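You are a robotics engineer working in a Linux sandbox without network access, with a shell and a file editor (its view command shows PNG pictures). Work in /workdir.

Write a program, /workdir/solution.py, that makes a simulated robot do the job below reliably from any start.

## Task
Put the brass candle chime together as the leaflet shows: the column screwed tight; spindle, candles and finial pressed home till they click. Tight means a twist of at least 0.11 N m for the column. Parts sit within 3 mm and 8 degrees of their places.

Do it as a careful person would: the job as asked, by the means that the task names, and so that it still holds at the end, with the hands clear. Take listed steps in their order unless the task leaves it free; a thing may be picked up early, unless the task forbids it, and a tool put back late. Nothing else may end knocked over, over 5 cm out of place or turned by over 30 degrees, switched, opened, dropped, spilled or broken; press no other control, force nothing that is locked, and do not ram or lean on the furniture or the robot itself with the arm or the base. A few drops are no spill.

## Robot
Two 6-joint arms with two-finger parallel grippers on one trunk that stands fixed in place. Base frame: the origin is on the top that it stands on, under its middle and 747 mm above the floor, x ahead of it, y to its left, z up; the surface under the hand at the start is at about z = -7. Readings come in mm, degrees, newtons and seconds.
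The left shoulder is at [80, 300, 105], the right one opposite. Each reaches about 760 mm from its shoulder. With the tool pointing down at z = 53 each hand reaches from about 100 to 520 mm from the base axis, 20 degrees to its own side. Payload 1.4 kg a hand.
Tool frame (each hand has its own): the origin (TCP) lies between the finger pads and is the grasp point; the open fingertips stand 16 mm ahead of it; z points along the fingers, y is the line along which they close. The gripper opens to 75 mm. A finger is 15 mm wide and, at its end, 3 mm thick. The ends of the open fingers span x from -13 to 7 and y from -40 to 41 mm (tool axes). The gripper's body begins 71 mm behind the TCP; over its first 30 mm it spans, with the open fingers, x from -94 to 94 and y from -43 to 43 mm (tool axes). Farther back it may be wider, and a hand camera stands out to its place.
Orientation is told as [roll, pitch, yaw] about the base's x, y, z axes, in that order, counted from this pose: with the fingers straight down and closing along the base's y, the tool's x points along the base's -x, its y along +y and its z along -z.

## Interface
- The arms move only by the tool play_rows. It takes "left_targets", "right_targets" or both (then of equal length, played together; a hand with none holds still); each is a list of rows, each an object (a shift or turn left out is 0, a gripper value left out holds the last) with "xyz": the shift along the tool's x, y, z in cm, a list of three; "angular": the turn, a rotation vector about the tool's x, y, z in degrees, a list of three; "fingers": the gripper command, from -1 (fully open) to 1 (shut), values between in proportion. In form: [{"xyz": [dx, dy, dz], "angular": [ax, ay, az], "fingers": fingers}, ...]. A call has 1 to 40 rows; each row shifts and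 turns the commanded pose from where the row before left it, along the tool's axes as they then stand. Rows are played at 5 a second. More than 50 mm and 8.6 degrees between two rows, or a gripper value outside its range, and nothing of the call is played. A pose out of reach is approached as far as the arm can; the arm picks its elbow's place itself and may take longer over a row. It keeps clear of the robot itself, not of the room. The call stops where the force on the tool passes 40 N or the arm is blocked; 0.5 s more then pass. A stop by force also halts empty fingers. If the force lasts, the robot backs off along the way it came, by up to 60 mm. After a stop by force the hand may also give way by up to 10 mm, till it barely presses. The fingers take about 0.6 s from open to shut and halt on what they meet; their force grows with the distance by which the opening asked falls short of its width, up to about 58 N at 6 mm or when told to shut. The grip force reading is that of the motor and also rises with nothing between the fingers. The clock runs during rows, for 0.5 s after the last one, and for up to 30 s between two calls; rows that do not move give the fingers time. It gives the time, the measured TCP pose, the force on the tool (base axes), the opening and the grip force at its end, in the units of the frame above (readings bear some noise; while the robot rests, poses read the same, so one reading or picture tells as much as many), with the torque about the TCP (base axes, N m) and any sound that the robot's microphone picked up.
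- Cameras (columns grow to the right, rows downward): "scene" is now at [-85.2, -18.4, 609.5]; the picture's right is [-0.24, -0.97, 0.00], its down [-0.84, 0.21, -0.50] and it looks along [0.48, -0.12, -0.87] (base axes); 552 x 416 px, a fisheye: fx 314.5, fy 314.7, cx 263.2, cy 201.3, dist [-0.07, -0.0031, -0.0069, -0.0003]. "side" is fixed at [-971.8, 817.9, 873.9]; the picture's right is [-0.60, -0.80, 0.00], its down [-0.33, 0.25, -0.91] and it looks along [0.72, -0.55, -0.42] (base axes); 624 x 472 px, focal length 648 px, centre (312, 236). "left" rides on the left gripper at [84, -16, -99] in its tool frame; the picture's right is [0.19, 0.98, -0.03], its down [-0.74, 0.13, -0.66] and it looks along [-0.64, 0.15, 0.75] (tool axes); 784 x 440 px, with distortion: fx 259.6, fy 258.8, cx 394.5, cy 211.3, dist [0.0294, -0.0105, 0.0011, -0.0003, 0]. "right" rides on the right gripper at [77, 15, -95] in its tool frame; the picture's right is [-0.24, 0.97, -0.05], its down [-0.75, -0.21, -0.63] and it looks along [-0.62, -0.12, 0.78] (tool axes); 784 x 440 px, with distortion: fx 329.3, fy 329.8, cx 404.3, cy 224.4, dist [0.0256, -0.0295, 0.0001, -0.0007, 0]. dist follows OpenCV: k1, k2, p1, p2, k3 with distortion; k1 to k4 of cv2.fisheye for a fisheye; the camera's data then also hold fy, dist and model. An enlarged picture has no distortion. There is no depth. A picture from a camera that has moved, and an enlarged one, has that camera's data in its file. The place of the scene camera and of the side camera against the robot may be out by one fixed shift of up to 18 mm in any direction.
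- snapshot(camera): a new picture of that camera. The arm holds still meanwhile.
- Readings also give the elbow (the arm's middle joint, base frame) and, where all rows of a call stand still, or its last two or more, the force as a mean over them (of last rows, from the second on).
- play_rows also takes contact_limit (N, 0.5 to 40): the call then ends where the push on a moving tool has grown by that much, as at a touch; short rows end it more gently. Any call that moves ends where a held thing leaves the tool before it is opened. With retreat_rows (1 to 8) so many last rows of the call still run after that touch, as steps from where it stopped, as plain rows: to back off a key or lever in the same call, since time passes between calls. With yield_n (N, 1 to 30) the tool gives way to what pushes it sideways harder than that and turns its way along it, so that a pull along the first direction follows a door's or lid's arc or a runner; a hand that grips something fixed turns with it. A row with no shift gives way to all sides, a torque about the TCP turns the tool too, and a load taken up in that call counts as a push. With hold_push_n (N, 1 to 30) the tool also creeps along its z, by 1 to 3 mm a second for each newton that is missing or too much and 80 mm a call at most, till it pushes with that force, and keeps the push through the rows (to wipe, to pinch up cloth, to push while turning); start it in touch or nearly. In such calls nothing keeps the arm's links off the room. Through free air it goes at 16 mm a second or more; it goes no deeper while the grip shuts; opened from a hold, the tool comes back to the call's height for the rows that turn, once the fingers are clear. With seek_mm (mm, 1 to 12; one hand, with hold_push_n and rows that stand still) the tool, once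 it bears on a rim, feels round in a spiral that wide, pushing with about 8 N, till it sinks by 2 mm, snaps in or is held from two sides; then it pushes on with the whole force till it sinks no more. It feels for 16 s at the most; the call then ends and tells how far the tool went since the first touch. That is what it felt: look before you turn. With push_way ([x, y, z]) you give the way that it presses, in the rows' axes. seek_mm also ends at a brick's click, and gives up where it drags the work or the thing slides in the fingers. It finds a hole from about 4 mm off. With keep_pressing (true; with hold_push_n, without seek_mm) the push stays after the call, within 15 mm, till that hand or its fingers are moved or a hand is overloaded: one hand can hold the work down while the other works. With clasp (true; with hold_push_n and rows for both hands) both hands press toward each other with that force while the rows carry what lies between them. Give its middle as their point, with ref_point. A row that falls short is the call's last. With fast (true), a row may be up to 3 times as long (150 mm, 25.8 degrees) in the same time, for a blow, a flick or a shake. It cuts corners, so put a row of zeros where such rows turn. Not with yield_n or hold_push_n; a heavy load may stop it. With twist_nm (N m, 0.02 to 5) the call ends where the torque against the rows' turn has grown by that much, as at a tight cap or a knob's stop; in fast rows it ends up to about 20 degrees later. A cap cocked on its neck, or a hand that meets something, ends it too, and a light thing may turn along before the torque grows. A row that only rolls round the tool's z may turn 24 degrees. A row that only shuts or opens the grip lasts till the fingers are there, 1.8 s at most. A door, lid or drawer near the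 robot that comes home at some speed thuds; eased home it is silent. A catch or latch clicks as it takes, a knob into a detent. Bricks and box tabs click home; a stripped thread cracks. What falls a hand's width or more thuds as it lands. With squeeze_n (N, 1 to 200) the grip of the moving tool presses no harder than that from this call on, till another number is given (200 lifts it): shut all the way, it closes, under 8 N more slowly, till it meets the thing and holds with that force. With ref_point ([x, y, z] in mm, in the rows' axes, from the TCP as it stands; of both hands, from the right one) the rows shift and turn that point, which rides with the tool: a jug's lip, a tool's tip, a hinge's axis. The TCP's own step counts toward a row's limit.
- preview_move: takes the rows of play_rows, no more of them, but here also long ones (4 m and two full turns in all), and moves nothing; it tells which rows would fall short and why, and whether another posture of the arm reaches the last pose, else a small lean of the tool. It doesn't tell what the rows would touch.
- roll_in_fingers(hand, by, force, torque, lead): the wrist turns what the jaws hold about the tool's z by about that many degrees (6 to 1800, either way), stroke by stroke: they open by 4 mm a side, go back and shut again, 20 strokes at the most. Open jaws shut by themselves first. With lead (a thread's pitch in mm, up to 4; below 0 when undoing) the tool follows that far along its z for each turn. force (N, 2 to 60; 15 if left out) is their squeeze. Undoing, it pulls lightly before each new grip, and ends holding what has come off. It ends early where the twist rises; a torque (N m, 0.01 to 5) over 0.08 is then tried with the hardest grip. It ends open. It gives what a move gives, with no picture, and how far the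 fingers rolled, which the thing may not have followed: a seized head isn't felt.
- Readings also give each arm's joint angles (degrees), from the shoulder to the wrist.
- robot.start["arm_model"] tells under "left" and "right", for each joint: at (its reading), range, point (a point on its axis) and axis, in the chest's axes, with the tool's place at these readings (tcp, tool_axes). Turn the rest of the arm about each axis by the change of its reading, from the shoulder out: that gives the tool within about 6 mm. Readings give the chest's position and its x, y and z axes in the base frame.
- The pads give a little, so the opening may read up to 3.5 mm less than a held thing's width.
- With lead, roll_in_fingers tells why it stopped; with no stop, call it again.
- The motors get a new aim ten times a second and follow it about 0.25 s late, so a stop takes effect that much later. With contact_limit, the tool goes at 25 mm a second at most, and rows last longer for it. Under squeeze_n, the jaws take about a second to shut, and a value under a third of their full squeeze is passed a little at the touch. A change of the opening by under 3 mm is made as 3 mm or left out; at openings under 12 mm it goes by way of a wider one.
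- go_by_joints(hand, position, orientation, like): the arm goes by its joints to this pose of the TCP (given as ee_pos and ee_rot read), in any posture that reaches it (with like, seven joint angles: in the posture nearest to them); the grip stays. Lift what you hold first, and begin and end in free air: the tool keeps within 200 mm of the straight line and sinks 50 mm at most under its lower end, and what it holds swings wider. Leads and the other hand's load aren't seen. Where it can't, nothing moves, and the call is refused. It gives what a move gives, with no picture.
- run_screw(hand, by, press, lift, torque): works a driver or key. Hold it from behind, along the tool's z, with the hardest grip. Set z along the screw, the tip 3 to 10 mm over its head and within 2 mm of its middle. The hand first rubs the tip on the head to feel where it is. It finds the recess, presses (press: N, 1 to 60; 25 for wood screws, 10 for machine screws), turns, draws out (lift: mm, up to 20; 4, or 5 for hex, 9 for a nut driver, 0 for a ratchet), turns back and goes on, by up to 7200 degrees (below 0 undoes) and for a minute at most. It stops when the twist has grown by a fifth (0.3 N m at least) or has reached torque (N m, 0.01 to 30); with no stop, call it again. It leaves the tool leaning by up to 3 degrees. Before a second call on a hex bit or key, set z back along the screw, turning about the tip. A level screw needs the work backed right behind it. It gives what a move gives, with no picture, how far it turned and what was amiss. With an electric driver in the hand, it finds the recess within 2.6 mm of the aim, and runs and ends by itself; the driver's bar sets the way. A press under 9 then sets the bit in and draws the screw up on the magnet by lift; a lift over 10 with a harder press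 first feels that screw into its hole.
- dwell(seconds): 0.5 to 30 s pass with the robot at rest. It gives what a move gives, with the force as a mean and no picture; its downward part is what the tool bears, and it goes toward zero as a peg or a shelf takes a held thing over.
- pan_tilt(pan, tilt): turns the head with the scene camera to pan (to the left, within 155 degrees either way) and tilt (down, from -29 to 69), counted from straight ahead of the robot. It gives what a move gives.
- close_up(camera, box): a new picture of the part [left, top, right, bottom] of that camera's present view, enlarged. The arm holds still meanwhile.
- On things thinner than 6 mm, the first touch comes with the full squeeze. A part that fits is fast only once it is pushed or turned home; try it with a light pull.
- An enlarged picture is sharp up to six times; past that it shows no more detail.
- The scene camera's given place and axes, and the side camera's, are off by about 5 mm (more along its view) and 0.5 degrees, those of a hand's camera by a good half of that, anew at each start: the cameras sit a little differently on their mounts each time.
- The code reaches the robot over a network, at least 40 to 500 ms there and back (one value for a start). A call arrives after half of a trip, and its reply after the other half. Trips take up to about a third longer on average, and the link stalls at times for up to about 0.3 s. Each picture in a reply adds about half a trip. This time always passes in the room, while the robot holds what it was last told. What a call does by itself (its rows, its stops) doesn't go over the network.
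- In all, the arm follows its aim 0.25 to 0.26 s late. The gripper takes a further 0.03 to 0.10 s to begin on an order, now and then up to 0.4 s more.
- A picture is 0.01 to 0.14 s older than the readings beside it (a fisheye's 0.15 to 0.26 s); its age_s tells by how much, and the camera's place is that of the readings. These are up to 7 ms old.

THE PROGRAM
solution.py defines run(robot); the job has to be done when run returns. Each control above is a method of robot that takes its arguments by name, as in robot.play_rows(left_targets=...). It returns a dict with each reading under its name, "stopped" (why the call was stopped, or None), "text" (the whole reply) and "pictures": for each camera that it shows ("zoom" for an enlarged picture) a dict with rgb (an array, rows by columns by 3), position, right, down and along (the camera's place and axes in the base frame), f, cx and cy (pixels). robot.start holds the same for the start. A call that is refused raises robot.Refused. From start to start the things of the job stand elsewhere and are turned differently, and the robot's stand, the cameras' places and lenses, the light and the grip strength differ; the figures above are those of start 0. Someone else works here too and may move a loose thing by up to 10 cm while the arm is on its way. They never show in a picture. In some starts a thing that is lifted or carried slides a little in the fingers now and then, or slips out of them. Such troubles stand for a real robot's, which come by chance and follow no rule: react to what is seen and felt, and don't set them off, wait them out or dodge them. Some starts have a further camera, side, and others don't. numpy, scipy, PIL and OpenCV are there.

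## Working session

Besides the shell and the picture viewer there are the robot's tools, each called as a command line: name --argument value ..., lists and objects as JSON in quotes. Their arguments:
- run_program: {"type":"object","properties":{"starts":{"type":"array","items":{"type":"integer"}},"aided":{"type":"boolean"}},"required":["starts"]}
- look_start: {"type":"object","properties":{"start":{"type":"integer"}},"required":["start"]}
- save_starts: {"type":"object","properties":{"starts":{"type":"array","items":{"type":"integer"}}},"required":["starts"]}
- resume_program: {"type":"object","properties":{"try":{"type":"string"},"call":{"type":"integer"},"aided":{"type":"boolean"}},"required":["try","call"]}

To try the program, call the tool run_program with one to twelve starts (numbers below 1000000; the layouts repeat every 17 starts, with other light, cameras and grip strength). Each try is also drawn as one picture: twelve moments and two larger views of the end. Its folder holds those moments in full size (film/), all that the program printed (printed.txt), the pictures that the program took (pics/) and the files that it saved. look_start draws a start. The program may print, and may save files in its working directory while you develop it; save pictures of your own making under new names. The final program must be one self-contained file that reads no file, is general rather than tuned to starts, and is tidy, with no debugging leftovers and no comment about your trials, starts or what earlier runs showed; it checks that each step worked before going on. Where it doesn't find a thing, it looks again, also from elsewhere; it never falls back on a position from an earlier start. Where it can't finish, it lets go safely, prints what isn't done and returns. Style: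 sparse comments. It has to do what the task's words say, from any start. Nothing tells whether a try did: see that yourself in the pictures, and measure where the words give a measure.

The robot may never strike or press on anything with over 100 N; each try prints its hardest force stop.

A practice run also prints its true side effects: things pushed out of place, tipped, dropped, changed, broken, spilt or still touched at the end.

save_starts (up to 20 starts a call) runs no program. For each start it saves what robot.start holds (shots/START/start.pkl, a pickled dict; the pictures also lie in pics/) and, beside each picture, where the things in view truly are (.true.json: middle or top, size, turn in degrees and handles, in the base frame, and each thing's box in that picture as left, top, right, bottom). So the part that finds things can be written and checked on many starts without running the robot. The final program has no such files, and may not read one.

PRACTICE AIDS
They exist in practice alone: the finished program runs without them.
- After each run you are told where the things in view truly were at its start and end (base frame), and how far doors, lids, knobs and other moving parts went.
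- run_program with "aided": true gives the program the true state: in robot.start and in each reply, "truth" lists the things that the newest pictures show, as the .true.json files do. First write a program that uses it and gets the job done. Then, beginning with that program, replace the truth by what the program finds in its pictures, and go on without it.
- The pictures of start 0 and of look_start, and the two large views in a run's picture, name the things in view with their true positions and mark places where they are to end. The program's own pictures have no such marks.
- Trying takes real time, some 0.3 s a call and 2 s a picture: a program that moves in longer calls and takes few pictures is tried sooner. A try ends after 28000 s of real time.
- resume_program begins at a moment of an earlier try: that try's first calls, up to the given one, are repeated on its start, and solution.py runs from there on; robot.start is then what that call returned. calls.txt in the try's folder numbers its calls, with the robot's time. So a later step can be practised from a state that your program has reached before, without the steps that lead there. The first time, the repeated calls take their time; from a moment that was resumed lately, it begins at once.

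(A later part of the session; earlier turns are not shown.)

```bash
cd /workdir && cat src/i_cell.py src/k_work.py
```

```text
from h_find import *  # DEV
import dev  # DEV


# ---------------------------------------------------------------- the workplace: looking and moving about

class Cell:
    def __init__(self, robot):
        self.link, self.belief, self.rng = Link(robot), Belief(), np.random.default_rng(1)
        self.arms = self.link.arms = [Arm(self.link, self.belief, side) for side in ('left', 'right')]
        self.bodies = [Body(self.belief, kind) for kind in (
            BASE, LEAFLET, PARTS_BOARD, CANDLE_BOARD, FAN, CAROUSEL, COLUMN, *[CANDLE] * 4, FINIAL, BELL, BELL, SPINDLE)]
        self.base, self.boards = self.bodies[0], self.bodies[2:4]
        self.base.put(pose(p=(300, 0, -7)), spread(100, 0))
        self.clutter = np.zeros((0, 3))
        self.link.call('pan_tilt', pan=0, tilt=55)
        picture = self.link.call('snapshot', camera='scene')['pictures']['scene']
        self.head = Camera(self.belief, 'scene', picture, camera_pose(picture), spread(10, 0.6))

    def all(self, kind):
        return [b for b in self.bodies if b.kind is kind]

    def other(self, arm):
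        return self.arms[arm is self.arms[0]]

    def table(self):
        return self.base.point(0)[2]

    def floor(self, points):
        """The height of the table or board under each point."""
        height = np.zeros(len(points))
        for b in self.boards:
            if b.known:
                height[(abs(apply(inv(b.pose()), points)[:, :2]) < b.shape.cage[-1, :2] + 2).all(1)] = BOARD_Z
        return self.table() + height

    def solids(self, but=(), arms=None):
        found = [(b.shape, b.pose()) for b in self.bodies if b.known and b not in but]
        return found + [s for arm in (self.arms if arms is None else arms) for s in arm.solids()] + [(FIXED, pose())]

    def doubt(self, body, other, point=None):
        """Covariance of the body's shift (of its middle, or at the point) and turn against the other."""
        basis = twist_basis(np.eye(3), body.middle() if point is None else point)
        J = np.linalg.solve(basis, body.twist() - other.twist())
        return J @ self.belief.cov @ J.T

    def go(self, arm, q, **allowed):
        way = Space(self, arm, **allowed).route(arm.angles(), q)
        if way is None:
            raise Setback(f'no clear way for the {arm.side} arm')
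        arm.follow([*paced(way), q])
        arm.trim = np.zeros(6)

    def park(self, arm):
        if travel(arm.angles(), arm.parked) > 40:
            self.go(arm, arm.parked)

    def rise(self):
        for arm in self.arms:
            T = arm.pose()
            way = arm.solve(np.array([T, nudged(T, np.r_[0, 0, 50, 0, -14 * RAD, 0])]))
            arm.follow(paced([*way, HOME, arm.parked]))

    def viewpoints(self, arm, middle, near, far, low, high, count=8000):
        """Random postures whose camera sees the middle past the fingers, with the ways from it to the camera."""
        def draw(a, b):
            return self.rng.uniform(a, b, count)
        outward = spin(2, draw(0, 360)) @ spin(1, 90 - draw(low, high))
        eyes = outward @ spin(0, 180) @ spin(2, draw(0, 360)) @ spin(1, draw(-30, 30)) @ spin(0, draw(-22, -4))
        eyes[:, :3, 3] = middle + outward[:, :3, 2] * draw(near, far)[:, None]
        q = arm.solve(eyes @ inv(arm.camera.local()))
        good = (arm.slack(q) > 5) & (abs(q[:, 4]) < 65)
        return q[good], eyes[good, :3, 3] - middle

    def high_viewpoints(self, arm, *where):
        postures = self.viewpoints(arm, *where, 16000)[0]
        return postures[arm.tool_at(postures)[:, 2, 3] > self.table() + 160]

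    def sees(self, arm, q, points, but=()):
        """The share of the points that the arm's camera would see from the posture q."""
        frames = chain(arm.mount, q)
        eye = frames[-1] @ arm.camera.local()
        shown = arm.camera.lens.shows(apply(inv(eye), points), 12)
        return (shown & unhidden(points, eye[:3, 3], self.solids(but, [self.other(arm)]) + arm.solids(frames))).mean()

    def go_to_best(self, arm, postures, costs, test, **allowed):
        """Takes a cheap posture that is clear, passes the test and can be got to."""
        space, failures = Space(self, arm, **allowed), 0
        ranks = np.unique((np.linspace(0, 1, 400, endpoint=False) ** 2 * len(costs)).astype(int))[:len(costs)]
        for q in postures[np.argsort(costs)[ranks]]:
            if failures < 3 and space.clearance(q) > 22 and test(q):
                if way := space.route(arm.angles(), q):
                    arm.follow([*paced(way), q])
                    return True
                failures += 1
        return False

    def trace(self, view, body, T):
        solids = [] if body.kind is OPEN_JAWS else self.solids([body, *body.riders])
        trace = Trace(view, body, T, solids)
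        return trace if len(trace) >= 20 else None

    def look(self, camera, body, *others):
        points = np.vstack([b.skin() for b in (body, *others)])
        return self.link.view(camera, points, 6 + 2 * math.sqrt(self.doubt(body, camera).diagonal()[:3].max()))

    def sight(self, body, *views, least=0.55, widest=9):
        """Fits a body whose place is roughly known. True if it is there, False if not, None if it is out of sight."""
        T = expected = body.pose()
        traces = [t for t in (self.trace(view, body, T) for view in views if view) if t and t.share > 0.1]
        if not traces:
            return None
        doubt = self.doubt(body, traces[-1].view.camera) + np.diag(spread(0.7, 0.3) ** 2)
        saved, best, clear = self.belief.save(), (least, None), max(t.share for t in traces) > 0.55
        for widen in (1, 3, 9):
            if widen <= widest and best[0] < least + 0.05:
                T = search(traces, T, widen * doubt, self.rng, 1000 * widen)[0]
                traces = [self.trace(t.view, body, T) or t for t in traces]
                # An unlikely miss loosens the belief rather than bending it, and has to fit the better.
                miss = apply(T, body.shape.middle) - apply(expected, body.shape.middle)
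                surprise = ramp(math.sqrt(miss @ np.linalg.solve(doubt[:3, :3], miss)), 2.5, 6)
                if not body.fitted:
                    body.estimate.loosen(surprise * body.freedom(4))
                for arm in filter(None, (t.view.camera.carrier for t in traces)):
                    arm.play.loosen(2 * surprise * Arm.PLAY)
                fit(self.belief, traces, {body: T})
                dev.show(traces, 'sight', miss, np.sqrt(doubt.diagonal()[:3]), surprise)  # DEV
                supports = [t.support for t in traces]
                merit = min(np.mean(supports), min(supports) + 0.2) - 0.12 * surprise
                if merit > best[0]:
                    best = merit, self.belief.save()
                self.belief.restore(saved)
        if best[1]:
            self.belief.restore(best[1])
            return True
        return False if clear else None

    def candidates(self, body, view, tilts, anywhere=False):
        eye, table = view.camera.pose()[:3, 3], self.table()
        cover = self.solids([b for b in self.bodies if anywhere and b.kind is not body.kind
                             or b.kind.colour != body.kind.colour and b.kind is not LEAFLET])

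        def covered(points):
            return ~unhidden(eye + (points - eye) * (table - eye[2]) / (points[:, 2:] - eye[2]), eye, cover)

        return likely_poses(view, body, table, self.solids([body]), tilts, covered, self.rng)

    def identify(self, body, view, anywhere=False):
        """Finds the body afresh in a close view, however it lies there."""
        saved, carrier, body.found = self.belief.save(), body.carrier, False
        for score, T in self.candidates(body, view, body.kind.rests, anywhere)[:2]:
            trace = self.trace(view, body, T)
            twins = [b for b in self.all(body.kind) if b.known and norm(b.middle() - apply(T, b.shape.middle)) < 9]
            if trace and not twins:
                self.set_down(body, T)
                fit(self.belief, [trace], {body: T})
                dev.show([trace], 'identify', score, trace.likeness(body.pose()), trace.share, dev.off(body))  # DEV
                if trace.support > 0.65 and trace.likeness(body.pose()) > 0.1 and trace.share > 0.45:
                    body.found = True
                    return True
                self.belief.restore(saved)
                body.carrier = carrier
        return False

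    def set_down(self, body, T):
        """Believes the body to rest at about T."""
        if body is self.base:
            body.estimate.value = T @ pose(p=body.pivot + (0, 0, self.table() - T[2, 3]))
            body.estimate.value[:3, :3] = frame(UP, T[:3, 0])
            body.estimate.loosen(body.freedom(40), keep=(0, 0, 1, 1, 1, 0))
            return
        if body.kind.flat:
            T = pose(frame(UP, T[:3, 0]), T[:3, 3])
        body.put(T, spread(40, (body.kind.lean(T), body.kind.lean(T), 20)))
        gap = body.point(0)[2] - self.table()
        if not body.kind.flat:
            gap = body.skin()[:, 2].min() - self.floor(body.middle()[None])[0]
        J = np.linalg.solve(twist_basis(np.eye(3), body.middle()), body.twist() - self.base.twist())
        self.belief.observe(J[2:3], [-gap], 0.3 if body.kind.flat else 4)

    def find_missing(self, view, anywhere=False):
        for body in self.bodies:
            tried = []
            tilts = body.kind.rests[:None if view.camera.carrier or anywhere or body.middle().any() else 1]
            for score, T in [] if body.known or body.fitted else self.candidates(body, view, tilts, anywhere):
                middle = apply(T, body.shape.middle)
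                if score > 0.33 and len(tried) < 3 and all(norm(middle - p) > 0.5 * body.shape.radius for p in tried):
                    tried.append(middle)
                    dev.log('candidate', body.kind.name, score, middle)  # DEV
                    close = view if body.kind.shape.radius > 140 else self.link.view(
                        view.camera, apply(T, body.shape.skin), 14)
                    if close and self.identify(body, close, anywhere):
                        break

    def check(self, view, bodies):
        """Forgets those of the bodies that the view shows to be gone; True if there are none."""
        gone = False
        for body in [b for b in bodies if view and b.known and not b.carrier]:
            saved = self.belief.save()
            if self.sight(body, view, widest=1) is False:
                body.found = self.sight(body, self.look(view.camera, body)) is not False
                gone |= not body.found
            elif view.camera is self.head:
                self.belief.restore(saved)
        return not gone

    def panorama(self):
        """One sharp picture of the whole table, joined from the head's enlarged ones."""
        f, (left, top, right, bottom) = 800, (-1.02, -0.6, 1.02, 0.44)
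        centre = -f * np.array([left, top])
        rgb = np.zeros((round(f * (bottom - top)), round(f * (right - left)), 3), np.uint8)
        for xs, ys in [((-0.6, 0.6), (top, 0))] + [((x - 0.34, x + 0.34), (-0.24, 0.42)) for x in (-0.66, 0.66, 0)]:
            uv = self.head.lens.pixels(box(np.linspace(*xs, 5), np.linspace(*ys, 5), [1]))
            tile = self.link.enlarge(self.head, np.clip([uv.min(0), uv.max(0)], 0, self.head.lens.size - 1).ravel())
            warp = np.column_stack([np.eye(2) * f / tile.f, centre - tile.centre * f / tile.f])
            cv2.warpAffine(tile.rgb, warp, rgb.shape[1::-1], rgb, cv2.INTER_CUBIC, cv2.BORDER_TRANSPARENT)
        return View(self.head, rgb, f, centre)

    def wide_views(self):
        """The head's view, then the hands' views of one part of the table after another."""
        for arm in self.arms:
            self.park(arm)
        yield (view := self.panorama())
        grid = table_grid(30, self.table() + 15).reshape(-1, 3)
        grid = grid[(grid[:, 0] > 20) & (grid[:, 0] < 580) & (abs(grid[:, 1]) < 640)]
        unseen = np.ones(len(grid))
        while True:
            eye = view.camera.pose()[:3, 3]
            unseen[view.inside(view.project(grid), 20) & unhidden(grid, eye, self.solids(self.all(LEAFLET)))] *= 0.1
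            missing = next(b for b in self.bodies if not b.known)
            board = self.boards[missing.kind in (CANDLE, BELL)]
            clue = missing.middle() if missing.middle().any() else board.middle()
            weights = unseen * np.exp(-norm(grid - clue, axis=1) / 200)
            spot = max(grid[::3], key=lambda p: weights[norm(grid - p, axis=1) < 140].sum())
            unseen[norm(grid - spot, axis=1) < 140] *= 0.4
            arm = self.arms[int(spot[1] < 0)]
            postures, marks = self.high_viewpoints(arm, spot, 300, 420, 50, 90), spot + ring(110, 0, 16)
            self.park(self.other(arm))
            costs = travel(postures, arm.angles()) + 200 * arm.awkward(postures)
            dev.log('sweep', missing.kind.name, spot)  # DEV
            if any(self.go_to_best(arm, postures, costs, lambda q: self.sees(arm, q, marks, self.bodies) > share)
                   for share in (0.9, 0.6)):
                yield (view := self.link.view(arm.camera, marks, 90))

    def survey(self, *needed):
        """Brings the map of the table up to date."""
        patches = []
        for count, view in enumerate(self.wide_views()):
            self.check(view, self.bodies)
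            self.find_missing(view, anywhere=count > 2)
            grid = table_grid(12, self.table() + 20)
            cloth = np.nan_to_num(view.colour_at('brass', grid) + view.colour_at('red', grid)) > 0.5
            patches.append((grid[ndimage.binary_opening(cloth, np.ones((4, 4)))], view.camera.pose()[:3, 3]))
            if all(b.known for b in (self.bodies if count < 6 else needed)) or count == 14:
                break
        if not all(b.known for b in needed):
            raise Setback('not found: ' + ', '.join(b.kind.name for b in needed if not b.known))
        if all(b.known for b in self.bodies):
            parts = cKDTree(np.vstack([b.skin() for b in self.bodies]))
            cloth = np.vstack([points[unhidden(points, eye, self.solids(arms=()))] for points, eye in patches])
            self.clutter = thinned(np.vstack([self.clutter, cloth[parts.query(cloth)[0] > 35] + 15 * UP]), 12)

    def calibrate(self, arm):
        """Learns the arm's errors by looking at the base from postures that differ widely."""
        postures = self.high_viewpoints(arm, self.base.point(25), 190, 400, 28, 85)
        marks, visited, sightings, prior = self.base.skin()[::25], [], [], self.belief.save()
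        while len(sightings) < 7 and len(visited) < len(sightings) + 2:
            costs = 0.05 * travel(postures, arm.angles()) + 40 * arm.awkward(postures)
            if visited:
                costs -= norm((postures[:, None] - visited) * (1.5, 1, 1, 1, 1, 0.7), axis=2).min(1)
            if not self.go_to_best(arm, postures, costs, lambda q: self.sees(arm, q, marks, [self.base]) > 0.8):
                break
            visited.append(arm.angles())
            for body in [self.base] if sightings else [arm.jaws, self.base]:
                if self.sight(body, view := self.look(arm.camera, body), least=0.6):
                    sightings.append((arm.reported, body, view))
        self.park(arm)
        if not self.check(self.look(self.head, self.base), [self.base]) or len(sightings) < 5:
            self.belief.restore(prior)
            raise Setback(f'the {arm.side} camera could not be tied to the base')
        # A second pass starts near the answer, where the filter's linear model holds.
        self.belief.cov, now = prior[1], arm.reported
        for reported, body, view in sightings:
            arm.stands_at(reported)
            self.sight(body, view, least=0.6)
        arm.stands_at(now)
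        arm.calibrated = True
from j_plan import *  # DEV


# ---------------------------------------------------------------- taking things up and putting them down

def gripping(arm):
    return any(width - 6 < arm.opening < width + 4 for *_, width in arm.held.kind.bands)


def sliding(shift):
    return spread((shift, 0.05, shift), (0.15, 2.5 * shift, 0.15))


def look_at_load(cell, arm):
    """Sees how the part sits in the hand; it may have slid or swung between the pads."""
    body = arm.held
    for slide in (2, 7):
        body.estimate.loosen(sliding(slide))
        if gripping(arm) and cell.sight(body, cell.look(arm.camera, body), least=0.5, widest=3):
            return
    raise Setback(f'the {body.kind.name} was not seen in the {arm.side} hand')


def look_around(cell, arm, middle):
    """Makes sure that nothing near the middle has been moved."""
    near = [b for b in cell.bodies if b.kind is not LEAFLET and norm(b.middle() - middle) < 130 + b.shape.radius]
    if not cell.check(cell.link.view(arm.camera, middle + ring(130, 0, 24), 30), near):
        raise Setback('something has been moved')


def reach_for(cell, body, grasp):
    """Brings the open fingers round the body."""
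    arm = grasp.arm

    def tool(back):
        return backed(realigned(grasp.part, body.pose()) @ grasp.hold, back)

    def look():
        if not cell.sight(body, cell.look(arm.camera, body), widest=3) and not body.fitted:
            body.found = False
            if view := cell.link.view(arm.camera, body.skin(), 30):
                cell.identify(body, view)
            raise Setback(f'the {body.kind.name} is not where it was')

    cell.park(cell.other(arm))
    arm.open_to(grasp.width + SPARE)
    cell.go(arm, arm.solve(tool(HOVER)))
    look()
    look_around(cell, arm, body.middle())
    space = Space(cell, arm, body)
    if min(space.clearance(arm.solve(tool(back)), NIMBLE) for back in (0, 15, 30, 45)) < TIGHT / 2:
        raise Setback(f'there is too little room round the {body.kind.name}')
    arm.settle(tool(24), 2, 2)
    look()
    for within in (1.6, 1.6, 3):
        arm.ease(tool(0), 1.3)
        look()
        dev.log('grasp miss', offset(tool(0), arm.pose())[:3] @ arm.pose()[:3, :3])  # DEV
        if norm(offset(tool(0), arm.pose())[:3]) < within:
            return
    raise Setback(f'the fingers did not get round the {body.kind.name}')


def take_hold(cell, body, grasp):
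    arm = grasp.arm
    reach_for(cell, body, grasp)
    arm.open_to(0)
    dev.log('closed', arm.opening, grasp.width, arm.force)  # DEV
    local = inv(arm.pose()) @ body.pose()
    local = pose(swing(local[:3, 2], local[:3, 2] * (1, 0, 1)) @ local[:3, :3], local[:3, 3] * (1, 0, 1))
    if body.fitted:
        cell.base.riders.remove(body)
    body.put(arm.pose() @ local, spread((1.2, 0.5, 1.2), (1, 3, 2)), arm)
    arm.held = body
    if not gripping(arm):
        raise Setback(f'the fingers missed the {body.kind.name}')


def pick(cell, body, grasp):
    take_hold(cell, body, grasp)
    local = body.local()  # DEV
    grasp.arm.glide(raised(grasp.arm.pose(), LIFT), 6)
    look_at_load(cell, grasp.arm)
    dev.log('in hand', offset(body.local(), local) / spread(1, 1), grasp.arm.opening)  # DEV


def withdraw(cell, arm, body):
    """Draws the open hand off the body, backward or upward as there is room."""
    T, space = arm.pose(), Space(cell, arm, body)
    ways = [unit(share * UP - (1 - share) * T[:3, 2]) for share in (0, 0.3, 0.5, 0.7, 1)]
    paths = np.array([[shifted(T, way * far * share) for share in (0.3, 0.6, 1)] for far in (HOVER, 25) for way in ways])
    best = space.cheapest(paths, 0.3 * np.arange(len(paths)))[1]
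    arm.glide(backed(T, 25) if best is None else paths[best, -1], 7)


def let_go(cell, arm):
    """Lets the part's weight down, opens the hand and draws it away."""
    body, arm.held = arm.held, None
    arm.follow([arm.angles()] * 2)
    before = arm.pose()  # DEV
    arm.open_to(arm.opening + 0.85 * SPARE)
    dev.log('opened', offset(arm.pose(), before)[:3], arm.force)  # DEV
    withdraw(cell, arm, body)


def put_down(cell, arm, goal):
    body = arm.held
    goal = placing(Space(cell, arm), body, body.local(), arm.opening, goal)[1]
    if goal is None:
        raise Setback(f'the {body.kind.name} cannot be put down there')

    def tool(height):
        return raised(goal, height) @ inv(body.local())

    cell.go(arm, arm.solve(tool(LIFT)))
    look_at_load(cell, arm)
    look_around(cell, arm, goal[:3, 3])
    arm.settle(tool(12), 1.5, 2)
    for height in range(-3, -16, -4):
        before = body.middle()[2]
        arm.glide(tool(height), 4)
        dev.log('down', height, offset(body.pose(), goal) / spread(1, 1), arm.force)  # DEV
        if before - body.middle()[2] < 2:
            break
    cell.set_down(body, body.pose())
    let_go(cell, arm)
    body.found = bool(cell.sight(body, cell.link.view(arm.camera, body.skin(), 30)))
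    dev.log('stands', body.found, dev.off(body))  # DEV
```

```bash
cd /workdir && cat src/l_fit.py src/dev.py; cat exp/t_plan.py; cat tools/dev_sol.sh tools/st.sh tools/lg.sh tools/build.py tools/ed.py tools/summ.py
```

```text
from k_work import *  # DEV


# ---------------------------------------------------------------- fitting a part

class Fitting:
    """Brings the part that an arm holds to its seat, watched by all cameras that can see it."""

    def __init__(self, cell, arm, seat):
        self.cell, self.arm, self.body, self.seat = cell, arm, arm.held, seat
        self.mates = mates_of(cell, seat)
        self.guide = self.mates[:3][-1]
        self.cameras, self.turn, self.clicks = [arm.camera, cell.head], self.body.pose(), cell.link.clicks

    def frame(self):
        """The base's frame, as the guiding part stands on it."""
        return self.guide.pose() @ inv(self.guide.seat.pose()) if self.guide.fitted else self.guide.pose()

    def tool(self, height):
        return realigned(self.turn, self.frame() @ self.seat.pose(height)) @ inv(self.body.local())

    def tip(self):
        """Where part and mate meet."""
        return apply(self.frame(), (*self.seat.place, self.seat.meet + self.body.kind.mouth))

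    def place(self):
        """How far the part's mouth is off the mate's axis, and the part's height."""
        mouth = self.body.kind.mouth
        return apply(inv(self.frame() @ self.seat.pose(mouth)), self.body.point(mouth))

    def post_watcher(self):
        """Sets the other hand's camera across the first one's line of sight."""
        cell, arm, tip = self.cell, self.arm, self.tip()
        watcher, home = cell.other(arm), arm.solve(self.tool(self.seat.home))
        postures, ways = cell.viewpoints(watcher, tip, 170, 420, 8, 55, 20000)
        along = unit((arm.camera.pose()[:3, 3] - tip)[:2])
        costs = (4 * (unit(ways[:, :2]) @ along) ** 2 + 2 * unit(ways)[:, 2] + norm(ways, axis=1) / 120
                 + watcher.awkward(postures))
        marks = np.vstack([tip + ring(7, z, 6) for z in (-12, -3, 8, 20)])
        beside = [home, home - arm.burden(home, HARDEST * (self.seat.finish == 'press')) / STIFFNESS]
        if any(cell.go_to_best(watcher, postures, costs, beside=beside,
                               test=lambda q: cell.sees(watcher, q, marks, [self.guide, self.body]) > share)
               for share in (0.85, 0.5)):
            self.cameras.append(watcher.camera)

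    def measure(self):
        """Places part and mates by all cameras at once; the views have to agree."""
        cell, body = self.cell, self.body
        for arm in cell.arms:
            arm.shake(0.03)
        points = np.vstack([body.skin(), self.tip() + ring(22, -22, 60), self.tip() - 50 * UP])
        views = [view for camera in self.cameras if (view := cell.link.view(camera, points, 8))]
        if any([cell.sight(mate, view, widest=3) is False for view in views for mate in self.mates[:1]]):
            raise Setback('the base is not where it was')
        for mate in self.mates[1:]:
            cell.sight(mate, *views, least=0.5, widest=1)
        views = [view for view in views if (trace := cell.trace(view, body, body.pose())) and len(trace) > 35]
        if all(view.camera is not cell.head for view in views):
            self.cameras = [camera for camera in self.cameras if camera.carrier]
        for slide in (0.3, 5):
            body.estimate.loosen(sliding(slide) if body.carrier is self.arm else spread((0, 0, slide), 0))
            if cell.sight(body, *views, least=0.5, widest=3):
                dev.log('measured', len(views), self.place(), dev.rel(body))  # DEV
                return
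        raise Setback(f'the {body.kind.name} was not seen at its place')

    def approach(self):
        cell, arm, seat, body = self.cell, self.arm, self.seat, self.body
        space = Space(cell, arm, mates=self.mates, alone=True)
        self.turn = placing(space, body, body.local(), arm.opening, self.frame() @ seat.pose(), seat)[1]
        if self.turn is None:
            raise Setback(f'the {body.kind.name} cannot be fitted as it is held')
        cell.park(cell.other(arm))
        space = Space(cell, arm)
        stops = [q for q in space.above(arm.solve(self.tool(seat.meet + 20))) if space.clearance(q) > 14]
        if stops:
            cell.go(arm, min(stops, key=lambda q: abs((arm.tool_at(q) @ body.local())[2, 3] - cell.table() - 130)))
        look_around(cell, arm, cell.base.point(0))
        look_at_load(cell, arm)
        cell.go(arm, arm.solve(self.tool(seat.meet + 20)))
        self.post_watcher()
        for camera in self.cameras:
            if camera.carrier and not cell.check(cell.look(camera, cell.base), [cell.base]):
                raise Setback('the base is not where it was')
        self.measure()

    def lower(self):
        """Lowers the part; where it lands on the rim, circles with a light push till it drops in."""
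        arm, T = self.arm, self.tool(self.seat.meet - 10)
        for radius in (0, 1.5, 2.5, 3.5, 5):
            if radius:
                arm.follow(arm.solve(np.array([shifted(T, p) for p in ring(radius, 0, 12)])) + arm.trim)
            else:
                arm.glide(T, 2.5)
            dev.log('lowered', radius, self.place(), arm.force, dev.rel(self.body))  # DEV
            if self.place()[2] < self.seat.meet - 4:
                return True
        return False

    def insert(self):
        """Lines the part up just over its mate and gets it started there."""
        arm, seat = self.arm, self.seat
        for _ in range(3):
            for _ in range(3):
                arm.settle(self.tool(seat.meet + 6), 0.7, 4)
                self.measure()
                if norm(self.place()[:2]) < 0.9:
                    break
            if self.lower():
                return
            arm.glide(self.tool(seat.meet + 10), 4)
        raise Setback(f'the {self.body.kind.name} does not go in')

    def push(self, forces):
        """Bears down with one force after another till the part clicks, and eases off."""
        q, last = self.arm.solve(self.tool(max(self.place()[2] - 1, self.seat.home))) + self.arm.trim, 0
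        for force in forces:
            if self.cell.link.clicks == self.clicks:
                self.arm.follow([q] * 8, np.r_[np.linspace(last, force, 7)[1:], force, force])
                dev.log('pushed', force, self.place(), self.arm.force, dev.rel(self.body))  # DEV
                last = force
        self.arm.follow([q] * 7, np.r_[np.linspace(last, 0, 7)[1:], 0])

    def finish(self):
        cell, arm, seat, body = self.cell, self.arm, self.seat, self.body
        try:
            arm.glide(self.tool(seat.home - 4), 4)
            self.push(range(8, HARDEST + 1, 4) if seat.finish == 'press' else [2])
            dev.log('seated', self.place(), dev.rel(body))  # DEV
        finally:
            if gripping(arm):
                T = realigned(body.pose(), self.frame() @ seat.pose(max(self.place()[2], seat.home)))
                body.put(T, spread((0.3, 0.3, 1.5), (0.5, 0.5, 5)), cell.base)
                body.seat = seat
                cell.base.riders.append(body)
                let_go(cell, arm)
        self.measure()
        clicked = cell.link.clicks > self.clicks
        body.secure = seat.finish == 'press' and clicked or seat.finish == 'hang' and self.place()[2] < seat.home + 2.5
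        if not body.secure and seat.finish != 'screw':
            raise Setback(f'the {body.kind.name} is not home yet')


def screw_tight(cell, body):
    """Turns the column clockwise, stroke by stroke, till it resists with well over the twist asked for."""
    def height():
        return apply(inv(cell.base.pose()), body.point(0))[2]

    def go_round(start, end, lower):
        part = realigned(grasp.part, cell.base.pose() @ body.seat.pose(height() - lower))
        angles = np.linspace(start, end, int(abs(end - start) / 8.1) + 2)[1:]
        arm.follow(arm.solve(part @ spin(2, -angles) @ grasp.hold))

    def resistance(count):
        """The least of the latest twists, beyond the friction of the joints."""
        return min(twists[-count:]) - min(np.median(twists), 0.12)

    def look():
        cell.base.estimate.loosen(spread((0.7, 0.7, 0), (0, 0, 5)) * body.secure)
        body.estimate.loosen(spread((0, 0, 1), 0))
        view = cell.look(arm.camera, cell.base)
        if not cell.check(view, [cell.base]):
            raise Setback('the base is not where it was')
        cell.sight(body, view)

    grasp, sweep = turning_grasp(cell, body, height() - body.seat.home + 3)
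    if not grasp:
        raise Setback('no hand can turn the column')
    arm, twists = grasp.arm, [0.1] * 3
    reach_for(cell, body, grasp)
    for _ in range(int(6 * 360 / sweep)):
        turn = 0
        try:
            arm.open_to(0)
            while turn < sweep and not body.secure and abs(arm.opening - grasp.width) < 5:
                go_round(turn, turn := min(turn + (4 if resistance(1) > 0.07 else 16), sweep), 2)
                twists.append(arm.moment[2])
                body.secure = resistance(2) > 1.5 * TIGHT_TWIST
        finally:
            arm.open_to(grasp.width + SPARE)
        dev.log('stroke', turn, twists[-13:], height(), dev.rel(body))  # DEV
        if body.secure or not turn:
            break
        go_round(turn, 0, 0)
        look()
    withdraw(cell, arm, body)
    look()
    dev.log('screwed', body.secure, height(), dev.rel(body))  # DEV
    body.secure &= height() < body.seat.home + 2
    if not body.secure:
        raise Setback('the column is not tight yet')
    body.put(cell.base.pose() @ body.seat.pose(), spread(0.2, 0.2), cell.base)
"""Development aids; never part of the final program."""
import os,pickle,time,copy,resource
import numpy as np, cv2
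cv2.setNumThreads(1)
np.set_printoptions(precision=2,suppress=True,linewidth=200)
S=dict(n=0,k=0,t0=time.time(),truth={},sim=0,out='.',echo=False,views=[],all=[])
def fmt(x):
    if isinstance(x,(float,np.floating)): return '%.2f'%x
    if isinstance(x,(list,tuple)): return '['+' '.join(fmt(y) for y in x)+']'
    return str(x)
def log(*a):
    s='%d|%d|%d '%(S['n'],time.time()-S['t0'],time.process_time())+' '.join(fmt(x) for x in a)
    if S['echo']: print(s)
    else: open(S['out']+'/log.txt','a').write(s+'\n')
def draw(traces):
    ims={}
    for t in traces:
        im=ims.setdefault(id(t.view),np.ascontiguousarray(t.view.rgb[...,::-1]))
        uv=t.pixels(t.body.pose())[0]
        for a,h in zip(uv,getattr(t,'hits',np.ones(len(uv)))): cv2.circle(im,tuple((a*16).clip(-1e6,1e6).astype(int)),14,(0,255,0) if h else (255,0,255),-1,16,4)
    return list(ims.values())
def off(body):
    """believed middle minus the nearest true one"""
    T=[t for t in S['all'] if t['name'].endswith(body.kind.name)]
    if not T: return '?'
    t=min(T,key=lambda t:np.linalg.norm(body.middle()-t['centre']))
    return 'off %s tilt %.0f/%d'%((body.middle()-t['centre']).round(1),np.degrees(np.arccos(np.clip(body.axis()[2],-1,1))),t['tilt'])
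def note(truth):
    if not truth: return
    S['truth']=truth; keep=[]
    for t in S['all']:
        same=[u for u in truth if u['name']==t['name']]
        most={'chime candle':4,'bell':2}.get(t['name'],1)
        if len(same)+sum(u['name']==t['name'] for u in keep)<most and all(np.linalg.norm(np.subtract(u['centre'],t['centre']))>5 for u in same): keep.append(t)
    S['all']=list(truth)+keep
def show(traces,tag,*more):
  for t in traces:
    S['k']+=1; wide=t.scale*t.body.shape.radius<70 or t.view.size[0]>800
    if wide and tag=='sight' and t.support>.55 and len(traces)==1: return
    log(' ',tag,'#%d'%S['k'],'%s/%s:%.2f(%d,%.2f)'%(t.view.camera.name[0],t.body.kind.name[:4]+t.body.kind.name[7:8],t.support,len(t),t.share),*[m.round(1) if isinstance(m,np.ndarray) else m for m in more*(t is traces[-1])])
    os.makedirs(S['out']+'/dbg',exist_ok=True)
    if S.get('cell') and t.support>.5 and t.view.camera.carrier and t.body.kind.name in ('candle','carousel','fan wheel','finial','spindle') and os.path.exists('/workdir/v/DUMP'): dump(t)
    cv2.imwrite(S['out']+'/dbg/%04d.jpg'%S['k'],draw([t])[0],[1,85])
class Tap:
    """Counts calls and records replies."""
    def __init__(s,robot):
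        s.start=robot.start; s.Refused=robot.Refused; s._r=robot; note(robot.start.get('truth'))
        s._f=open('replies.pkl','wb'); s._rec('start',{},robot.start)
    def _rec(s,name,k,r):
        r=dict(r)
        if 'pictures' in r: r['pictures']={c:dict(p,rgb=p['rgb'].shape) for c,p in r['pictures'].items()}
        pickle.dump((S['n'],name,k,r),s._f); s._f.flush()
    def __getattr__(s,name):
        if name.startswith('_'): raise AttributeError(name)
        def f(**k):
            S['n']+=1
            if S['n']>1500 or os.path.exists('/workdir/v/STOP'): raise SystemError('dev limit')
            try: r=getattr(s._r,name)(**k)
            except s.Refused as e: log('REFUSED',name,e); s._rec(name,k,{'refused':str(e)}); raise
            s._rec(name,k,r)
            note(r.get('truth'))
            odd=[l for l in r['text'].split('\n') if not l.startswith(('left_','right_','time_s','chest','head pan','taken')) and 'joints allow' not in l and 'of its own' not in l]
            if odd or r['stopped']: log('  >>',name,r['stopped'],odd)
            return r
        return f
def checkpoint(c,tag):
    S['cell']=c
    who=lambda x:None if x is None else (c.arms+c.bodies).index(x)
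    import c_parts; seats=sum(c_parts.STEPS,[])
    pickle.dump(dict(saved=c.belief.save(),found=[b.found for b in c.bodies],secure=[b.secure for b in c.bodies],carrier=[who(b.carrier) for b in c.bodies],seat=[b.seat and seats.index(b.seat) for b in c.bodies],riders=[who(b) for b in c.base.riders],
      clutter=c.clutter,arms=[(a.aim,a.trim,who(a.held),a.calibrated) for a in c.arms],reading={k:v for k,v in c.link.reading.items() if k!='pictures'},all=S['all'],first=S.get('first',os.getcwd())),open('ck%d.pkl'%S['n'],'wb'))
    log('CHECKPOINT',tag)
def resume(Cell,run,n,robot=None):
    import sys,c_parts; sys.path.insert(0,'/workdir/tools'); import rec
    W=pickle.load(open('/workdir/runs/%s/ck%d.pkl'%(run,n),'rb')); c=Cell(rec.Replay(W['first'],False)); who=lambda i:None if i is None else (c.arms+c.bodies)[i]; seats=sum(c_parts.STEPS,[])
    c.link.reading=W['reading']
    for a,(aim,trim,held,cal) in zip(c.arms,W['arms']): a.read(); a.aim,a.trim,a.held,a.calibrated=aim,trim,who(held),cal
    c.belief.restore(W['saved']); c.clutter=W['clutter']; c.base.riders=[who(i) for i in W['riders']]
    for b,f,k,s in zip(c.bodies,W['found'],W['carrier'],W['seat']): b.found,b.carrier,b.seat=f,who(k),None if s is None else seats[s]
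    for b,s in zip(c.bodies,W.get('secure',())): b.secure=s
    S.update(n=n,all=W['all'],first=W['first'])
    if robot: c.link.robot=Tap(robot)
    return c
def mem(): return resource.getrusage(resource.RUSAGE_SELF).ru_maxrss//1024
def rel(body):
    """true middle of the nearest thing of that kind against the base's axis and foot"""
    T=[t for t in S['all'] if t['name'].endswith(body.kind.name)]; B=[t for t in S['all'] if t['name']=='chime base']
    if not T or not B: return '?'
    t=min(T,key=lambda t:np.linalg.norm(body.middle()-t['centre'])); b=B[0]
    return 'true r%.0f h%.0f y%.0f t%d'%(np.linalg.norm(np.subtract(t['centre'],b['centre'])[:2]),t['foot_top_z'][0]-b['foot_top_z'][0],t['yaw'],t['tilt'])
def dump(t):
    from e_belief import inv,apply,unhidden
    C=inv(t.view.camera.pose()); b=t.body; hid=~unhidden(apply(C@b.pose(),b.shape.skin),np.zeros(3),[(s,C@T) for s,T in S['cell'].solids([b])])
    pickle.dump(dict(M=C@b.pose(),f=t.view.f,centre=t.view.centre,png=cv2.imencode('.png',t.view.rgb)[1],hidden=b.shape.skin[hid],shown=b.shape.skin[~hid],held=b.carrier is t.view.camera.carrier),open('/workdir/v/sights/%s_%s_%04d.pkl'%(b.kind.name.replace(' ',''),os.path.basename(os.getcwd()),S['k']),'wb'))
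import sys; sys.path[:0]=['/workdir/src','/workdir/tools']
from m_main import *; import m_main,rec,pickle,glob,time,json
dev.S['out']='/tmp'
NAMES={'base':'chime base','leaflet':'leaflet','parts board':'brass parts board','candle board':'candle board','fan wheel':'fan wheel','carousel':'boat carousel','column':'column','candle':'chime candle','finial':'finial','bell':'bell','spindle':'spindle'}
def world(layout):
    """calibrated arms from one run, things as surveyed in an old run of that layout, moved to their true middles"""
    c=dev.resume(Cell,'034_start30',59)
    run=[r for r in sorted(glob.glob('/workdir/runs/*/world.pkl')) if int(r.split('start')[1].split('/')[0])%17==layout]
    T={}
    for f in sorted(glob.glob(f'/workdir/shots/{layout}/pics/*.true.json')):
        for t in json.load(open(f))['things']: T[(t['name'],tuple(t.get('centre',[0])))]=t
    T=list(T.values()); W=pickle.load(open(run[-1],'rb')) if run else None; c.clutter=W['clutter'] if W else np.zeros((0,3))
    old=W and [v for v in W['saved'][0] if v.ndim==2]; rng=np.random.default_rng(layout)
    for b in c.bodies:
        t=next((t for t in T if t['name']==NAMES[b.kind.name]),None)
        if t is None: print('no truth',b.kind.name); continue
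        T.remove(t); R=spin(2,t['yaw'])[:3,:3]; p=np.array(t['centre'])
        if b.kind is LEAFLET: R=spin(2,t['yaw']+90)[:3,:3]; p=p-R[:,0]*20
        if b.kind is CANDLE: p=p+2.9*UP
        near=old and min(old,key=lambda v:norm(v[:3,3]-p)+.5*abs(angle(v[:3,2],UP)-t['tilt']))
        if (t['tilt']>5 or b.kind is LEAFLET) and old and norm(near[:3,3]-p)<30: R=near[:3,:3]; p=np.r_[near[:2,3],p[2]] if b.kind is LEAFLET else p
        elif t['tilt']>5: R=(spin(2,rng.uniform(0,360))@spin(1,t['tilt']))[:3,:3]
        if b.kind.colour=='wood': p[2]=t['foot_top_z'][0]+b.shape.middle[2]
        b.put(pose(R,p)@pose(p=-b.shape.middle),spread(1,1))
    return c
def fix(c,b,seat): b.put(c.base.pose()@seat.pose(),spread(.1,.1),c.base); b.seat=seat; b.secure=True; c.base.riders.append(b)
def solve(c,B,seats):
    t0=time.process_time(); s=B[0].kind.name[:3]+' '
    for _ in range(3):
        (cost,g,k),b=min([(to_seat(c,b,b.pose(),seats),b) for b in B],key=lambda e:e[0][0])
        if g: break
        cost,g,goal=to_spot(c,b,seats)
        if not g: break
        s+='%s%d>%s%s '%(g.arm.side[0],g.slant,'stand' if goal[2,2]>.9 else 'LAY',goal[:2,3].astype(int)); b.put(goal,spread(1,1)); g=None
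    s+='%s%d(%.0f)'%(g.arm.side[0],g.slant,cost) if g else 'NONE'; dt=time.process_time()-t0
    return b,k,s+' %.0fs'%dt*int(dt>8),cost if g else 99
if __name__=='__main__':
  for L in map(int,sys.argv[1:]):
    c=world(L); out=[]
    while seats:=open_seats(c):
        b,k,s,cost=solve(c,[b for b in c.all(seats[0].kind) if not b.fitted],seats)
        if cost>6 or '>' in s: out.append(s)
        fix(c,b,seats[k or 0])
    print(L,'; '.join(out),flush=True)
#!/bin/bash
# dev_sol.sh [run call] : writes a dev solution.py (full run or resume)
if [ -z "$1" ]; then body="m_main.run(dev.Tap(robot))"; else body="m_main.work(dev.resume(m_main.Cell,'$1',$2,robot))"; fi
cat > /workdir/solution.py <<EOT
import sys; sys.path.insert(0,'/workdir/src')
import m_main,dev
def run(robot):
    $body
EOT
#!/bin/bash
# st.sh RUN : one line of events per try
for d in /workdir/runs/$1*; do echo -n "$(basename $d): "; grep "PLAN\|SETBACK\|RELOC\|thud\|REFUSED" $d/log.txt | sed 's/|[0-9]*|[0-9]*//' | awk '{ if ($2=="PLAN") { sub(/fan wheel/,"fan"); printf "%s:%s(%.0f %s%s) ", $1,substr($3,1,3),$4,substr($5,1,1),$6 } else if ($2=="SETBACK") { $2=""; gsub(/ the /," "); printf "[%s] ", substr($0,1,60) } else if ($2=="RELOCATE") printf "%s:RELOC-%s ",$1,$3; else printf "%s:THUD ",$1 }'; tail -1 $d/log.txt | cut -d' ' -f1; done
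#!/bin/bash
# lg.sh run [from-pattern] : compact log
f=$(ls -d /workdir/runs/*$1* | tail -1)/log.txt
sed -n "/${2:-.}/,\$p" $f | sed 's/  */ /g; s/\[ /[/g; s/ \]/]/g; s/|[0-9]*|[0-9]*//' | cut -c1-${3:-170}
"""build.py [out] : join src into one file, check for undefined and unused names"""
import glob,re,sys,ast,builtins,symtable,collections
out=sys.argv[1] if len(sys.argv)>1 else '/tmp/built.py'
text='\n'.join(''.join(l for l in open(f) if not l.rstrip().endswith('# DEV')) for f in sorted(glob.glob('/workdir/src/?_*.py')))
text=re.sub(r'\n{4,}','\n\n\n',text); open(out,'w').write(text)
g={}; exec(compile(text,out,'exec'),g)
def walk(t):
    for s in t.get_symbols():
        if t.get_name()!='top' and s.is_global() and s.is_referenced() and s.get_name() not in g and not hasattr(builtins,s.get_name()): print('UNDEFINED',s.get_name(),'in',t.get_name())
    for c in t.get_children(): walk(c)
walk(symtable.symtable(text,out,'exec'))
if '-u' in sys.argv:
    W=collections.Counter(re.findall(r'[A-Za-z_]\w*',text))
    for n in ast.walk(ast.parse(text)):
        name=getattr(n,'name',None) or (isinstance(getattr(n,'ctx',0),ast.Store) and (getattr(n,'id',None) or getattr(n,'attr',None))) or getattr(n,'arg',None)*isinstance(n,ast.arg) if not isinstance(n,ast.keyword) and (hasattr(n,'name') or hasattr(n,'arg') or isinstance(getattr(n,'ctx',0),ast.Store) and not isinstance(n,(ast.Tuple,ast.Subscript,ast.Starred,ast.List))) else None
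        if name and W[name]==1: print('unused',name)
    for i,l in enumerate(text.split('\n')):
        if len(l)>120: print('long',i+1,l.strip()[:60])
print(len(text.split('\n')),'lines')
def sub(f,a,b,n=1):
    f='/workdir/src/'+f if '/' not in f else f
    s=open(f).read(); assert s.count(a)>=1,('missing',f,a); assert n==0 or s.count(a)==n,('count',s.count(a),f,a); open(f,'w').write(s.replace(a,b))
def redef(f,name,text):
    """replace def/class `name` (as the header begins, e.g. 'def fit(') by text"""
    f='/workdir/src/'+f if '/' not in f else f
    L=open(f).read().split('\n'); I=[i for i,l in enumerate(L) if l.strip().startswith(name)]; assert len(I)==1,(name,I)
    i=I[0]; ind=len(L[i])-len(L[i].lstrip()); j=i+1
    while j<len(L) and (not L[j].strip() or len(L[j])-len(L[j].lstrip())>ind): j+=1
    while not L[j-1].strip(): j-=1
    if not text.strip():
        while j<len(L) and not L[j].strip(): j+=1
        L[i:j]=[]
    else: L[i:j]=text.strip('\n').split('\n')
    open(f,'w').write('\n'.join(L))
import json,glob,pickle,sys
for s in map(int,sys.argv[1:]):
    T={}
    for f in sorted(glob.glob(f'shots/{s}/pics/*.true.json')):
        d=json.load(open(f))
        d=d if isinstance(d,list) else d.get('things',d)
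        for t in d:
            T[(t['name'],tuple(t.get('centre',[0])))]=t
    st=pickle.load(open(f'shots/{s}/start.pkl','rb'))
    print('==',s,list(st['pictures']),st['head pan, tilt'],st['left_ee_pos'],st['right_ee_pos'])
    print('; '.join(f"{k[0].replace('chime ','')} {[int(x) for x in k[1]]} y{t.get('yaw',0):.0f}"+(f" TILT{t['tilt']}" if t.get('tilt') else '') for k,t in sorted(T.items())))
```

```bash
cd /workdir && rm -f v/DUMP && python3 tools/summ.py $(seq 0 16) | grep -v "^==" | awk '{print NR-1": "$0}' | sed 's/ y-\?[0-9]*;/;/g; s/candle \[[^]]*\]; //g' | cut -c1-420; ls runs | tail -20; ls runs/034_start21 | head -40
```

```text
0: bell [339, 19, 16]; bell [357, 238, 8]; boat carousel [148, -434, 33]; brass parts board [293, -381, 5]; candle board [248, 91, 5]; base [267, -133, 43]; column [105, -534, 5] y-136 TILT89; fan wheel [325, -442, 13]; finial [276, -251, 9] y92 TILT59; leaflet [529, -116, 125]; spindle [359, -294, 58]; yellow napkin [251, 529, 8] y0
1: bell [201, 75, 11]; bell [426, 124, 11]; boat carousel [267, -390, 41] y-135 TILT10; brass parts board [388, -291, 8]; candle board [285, 191, 8]; base [361, -18, 46]; column [398, -125, 8] y120 TILT89; fan wheel [432, -341, 16]; finial [216, -188, 5] y-85 TILT85; leaflet [593, 34, 128]; spindle [445, -197, 61]; yellow napkin [187, 595, 11] y0
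2: bell [132, 189, 7]; bell [410, 352, 7]; boat carousel [232, -382, 40]; brass parts board [304, -314, 4]; candle board [302, 193, 4]; base [313, -23, 42]; column [385, -132, 4] y1 TILT89; fan wheel [341, -381, 12]; finial [354, -220, 9] y-170 TILT84; leaflet [557, -7, 125]; spindle [386, -241, 57]; yellow napkin [274, 610, 8] y0
3: bell [234, 51, 8]; bell [258, 237, 16]; brass parts board [268, -338, 5]; candle board [364, 189, 5]; base [372, -75, 43]; column [152, -236, 6] y-133 TILT87; fan wheel [297, -419, 13]; finial [155, -130, 2] y-166 TILT84; leaflet [589, -124, 125]; spindle [368, -294, 58]; yellow napkin [437, 573, 8] y0
4: bell [272, 176, 11]; bell [384, -16, 19]; boat carousel [73, -450, 36]; brass parts board [258, -395, 8]; candle board [342, 42, 8]; base [274, -140, 46]; column [263, -310, 16] y8 TILT88; fan wheel [276, -460, 16]; finial [179, -339, 14] y67 TILT84; leaflet [555, -246, 129]; spindle [355, -344, 61]; yellow napkin [449, 455, 12] y0
5: bell [204, 231, 13]; bell [527, 304, 13]; boat carousel [159, -386, 41] y29 TILT10; brass parts board [286, -316, 10]; candle board [372, 162, 10]; base [348, -27, 48]; column [229, -158, 11] y95 TILT88; fan wheel [343, -382, 18]; finial [134, -257, 8] y168 TILT85; leaflet [581, -70, 131]; spindle [366, -241, 63]; yellow napkin [389, 595, 14] y0
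6: bell [214, 386, 6]; bell [381, 146, 12] y27 TILT21; boat carousel [168, -93, 31]; brass parts board [368, -279, 3]; candle board [322, 240, 3]; base [343, 39, 41]; column [455, -86, 3] y-140 TILT89; fan wheel [420, -307, 11]; finial [289, -294, 8] y101 TILT84; leaflet [564, 81, 124]; spindle [423, -184, 56]; yellow napkin [281, 656, 7] y0
7: bell [119, 82, 13]; bell [364, -185, 13]; boat carousel [178, -472, 46]; brass parts board [242, -381, 10]; candle board [275, 100, 10]; base [226, -95, 48]; column [356, -278, 16] y4 TILT81; fan wheel [312, -436, 18]; finial [83, -452, 7] y-167 TILT85; leaflet [521, -144, 130]; spindle [318, -302, 63]; yellow napkin [294, 532, 13] y0
8: bell [405, 50, 20]; bell [461, 162, 20]; boat carousel [250, -390, 45]; brass parts board [333, -374, 9]; candle board [352, 130, 9]; base [312, -86, 47]; column [302, -238, 13] y-139 TILT97; fan wheel [406, -424, 17]; finial [255, -285, 15] y-120 TILT83; leaflet [601, -135, 130]; spindle [399, -289, 62] y-85 TILT3; yellow napkin [347, 528, 13] y0
9: bell [292, 196, 7]; bell [386, -78, 7]; boat carousel [125, -440, 32]; brass parts board [384, -474, 4]; candle board [330, 25, 4]; base [410, -234, 42]; column [214, -379, 7] y95 TILT97; fan wheel [431, -496, 12]; finial [391, -368, 9] y172 TILT84; leaflet [610, -184, 124]; spindle [443, -381, 57]; yellow napkin [243, 422, 7] y0
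10: bell [182, 67, 11] y126 TILT14; bell [196, 136, 15]; boat carousel [152, -398, 37] y-48 TILT10; brass parts board [281, -312, 4]; candle board [305, 156, 4]; base [257, -62, 42]; column [331, -517, 4] y-157 TILT89; fan wheel [332, -346, 12]; finial [217, -197, 9] y135 TILT84; leaflet [542, -125, 124]; spindle [358, -234, 57]; yellow napkin [301, 582, 7] y0
11: bell [191, 7, 7]; bell [402, 436, 7]; boat carousel [189, -253, 40]; brass parts board [270, -235, 4]; candle board [402, 253, 4]; base [346, 13, 42]; column [114, -94, 5] y-36 TILT88; fan wheel [317, -285, 12]; finial [241, -61, 2] y163 TILT85; leaflet [556, -85, 125]; spindle [361, -173, 57]; yellow napkin [493, 649, 8] y0
12: bell [385, 307, 9]; bell [470, 37, 9]; boat carousel [125, -452, 20] y-79 TILT123; brass parts board [342, -368, 6]; candle board [334, 146, 6]; base [397, -108, 44]; column [213, -170, 6] y22 TILT89; fan wheel [393, -435, 14]; finial [175, -267, 3] y-94 TILT85; leaflet [616, -100, 126]; spindle [421, -292, 59]; yellow napkin [344, 546, 9] y0
13: bell [191, 245, 11]; bell [463, 133, 19]; boat carousel [238, -296, 44]; brass parts board [335, -273, 8]; candle board [402, 190, 8]; base [365, -6, 46]; column [143, -151, 8] y6 TILT89; fan wheel [359, -323, 16]; finial [326, -420, 6] y-103 TILT110; leaflet [617, -22, 128]; spindle [413, -196, 61]; yellow napkin [459, 615, 11] y0
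14: bell [170, 232, 8]; bell [370, 339, 16]; boat carousel [156, -96, 33]; brass parts board [387, -235, 5]; candle board [314, 256, 5]; base [317, -4, 43]; column [390, -385, 9] y-28 TILT97; fan wheel [442, -259, 13]; finial [505, -98, 3] y-5 TILT84; leaflet [609, 58, 126]; orange t-shirt [337, -654, 29]; spindle [448, -144, 58] y-81
15: bell [459, 304, 18]; bell [476, 145, 10]; boat carousel [148, -188, 38] y118 TILT10; brass parts board [276, -209, 7]; candle board [345, 266, 7]; base [346, 51, 45]; column [111, -13, 8] y175 TILT89; fan wheel [318, -265, 15]; finial [289, -42, 5] y169 TILT85; leaflet [599, 45, 128]; orange t-shirt [104, -574, 30]; spindle [369, -150, 60] y-105
16: bell [387, 155, 17]; bell [418, 68, 9]; boat carousel [210, -314, 42]; brass parts board [291, -366, 6]; candle board [282, 161, 6]; base [351, -75, 44]; column [136, -168, 6] y-99 TILT89; fan wheel [324, -432, 14]; finial [274, -201, 3] y-138 TILT85; leaflet [570, -52, 127]; spindle [371, -294, 59] y23 TILT2; yellow napkin [360, 556, 10] y0
021_start30
022_start30
023_start30
024_start30
025_start30
026_start30
027_start30
028_start30
029_start30
030_start30
031_start30
031_start33
032_start19
032_start33
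033_start19
034_start18
034_start21
034_start25
034_start30
034_start33
calls.txt
ck245.pkl
ck297.pkl
ck343.pkl
ck377.pkl
ck395.pkl
ck432.pkl
ck485.pkl
ck546.pkl
ck593.pkl
ck658.pkl
ck69.pkl
ck701.pkl
ck744.pkl
ck748.pkl
ck752.pkl
ck756.pkl
ck760.pkl
ck764.pkl
ck768.pkl
ck772.pkl
dbg
film
film.png
log.txt
pics
printed.txt
replies.pkl
solution.py
```

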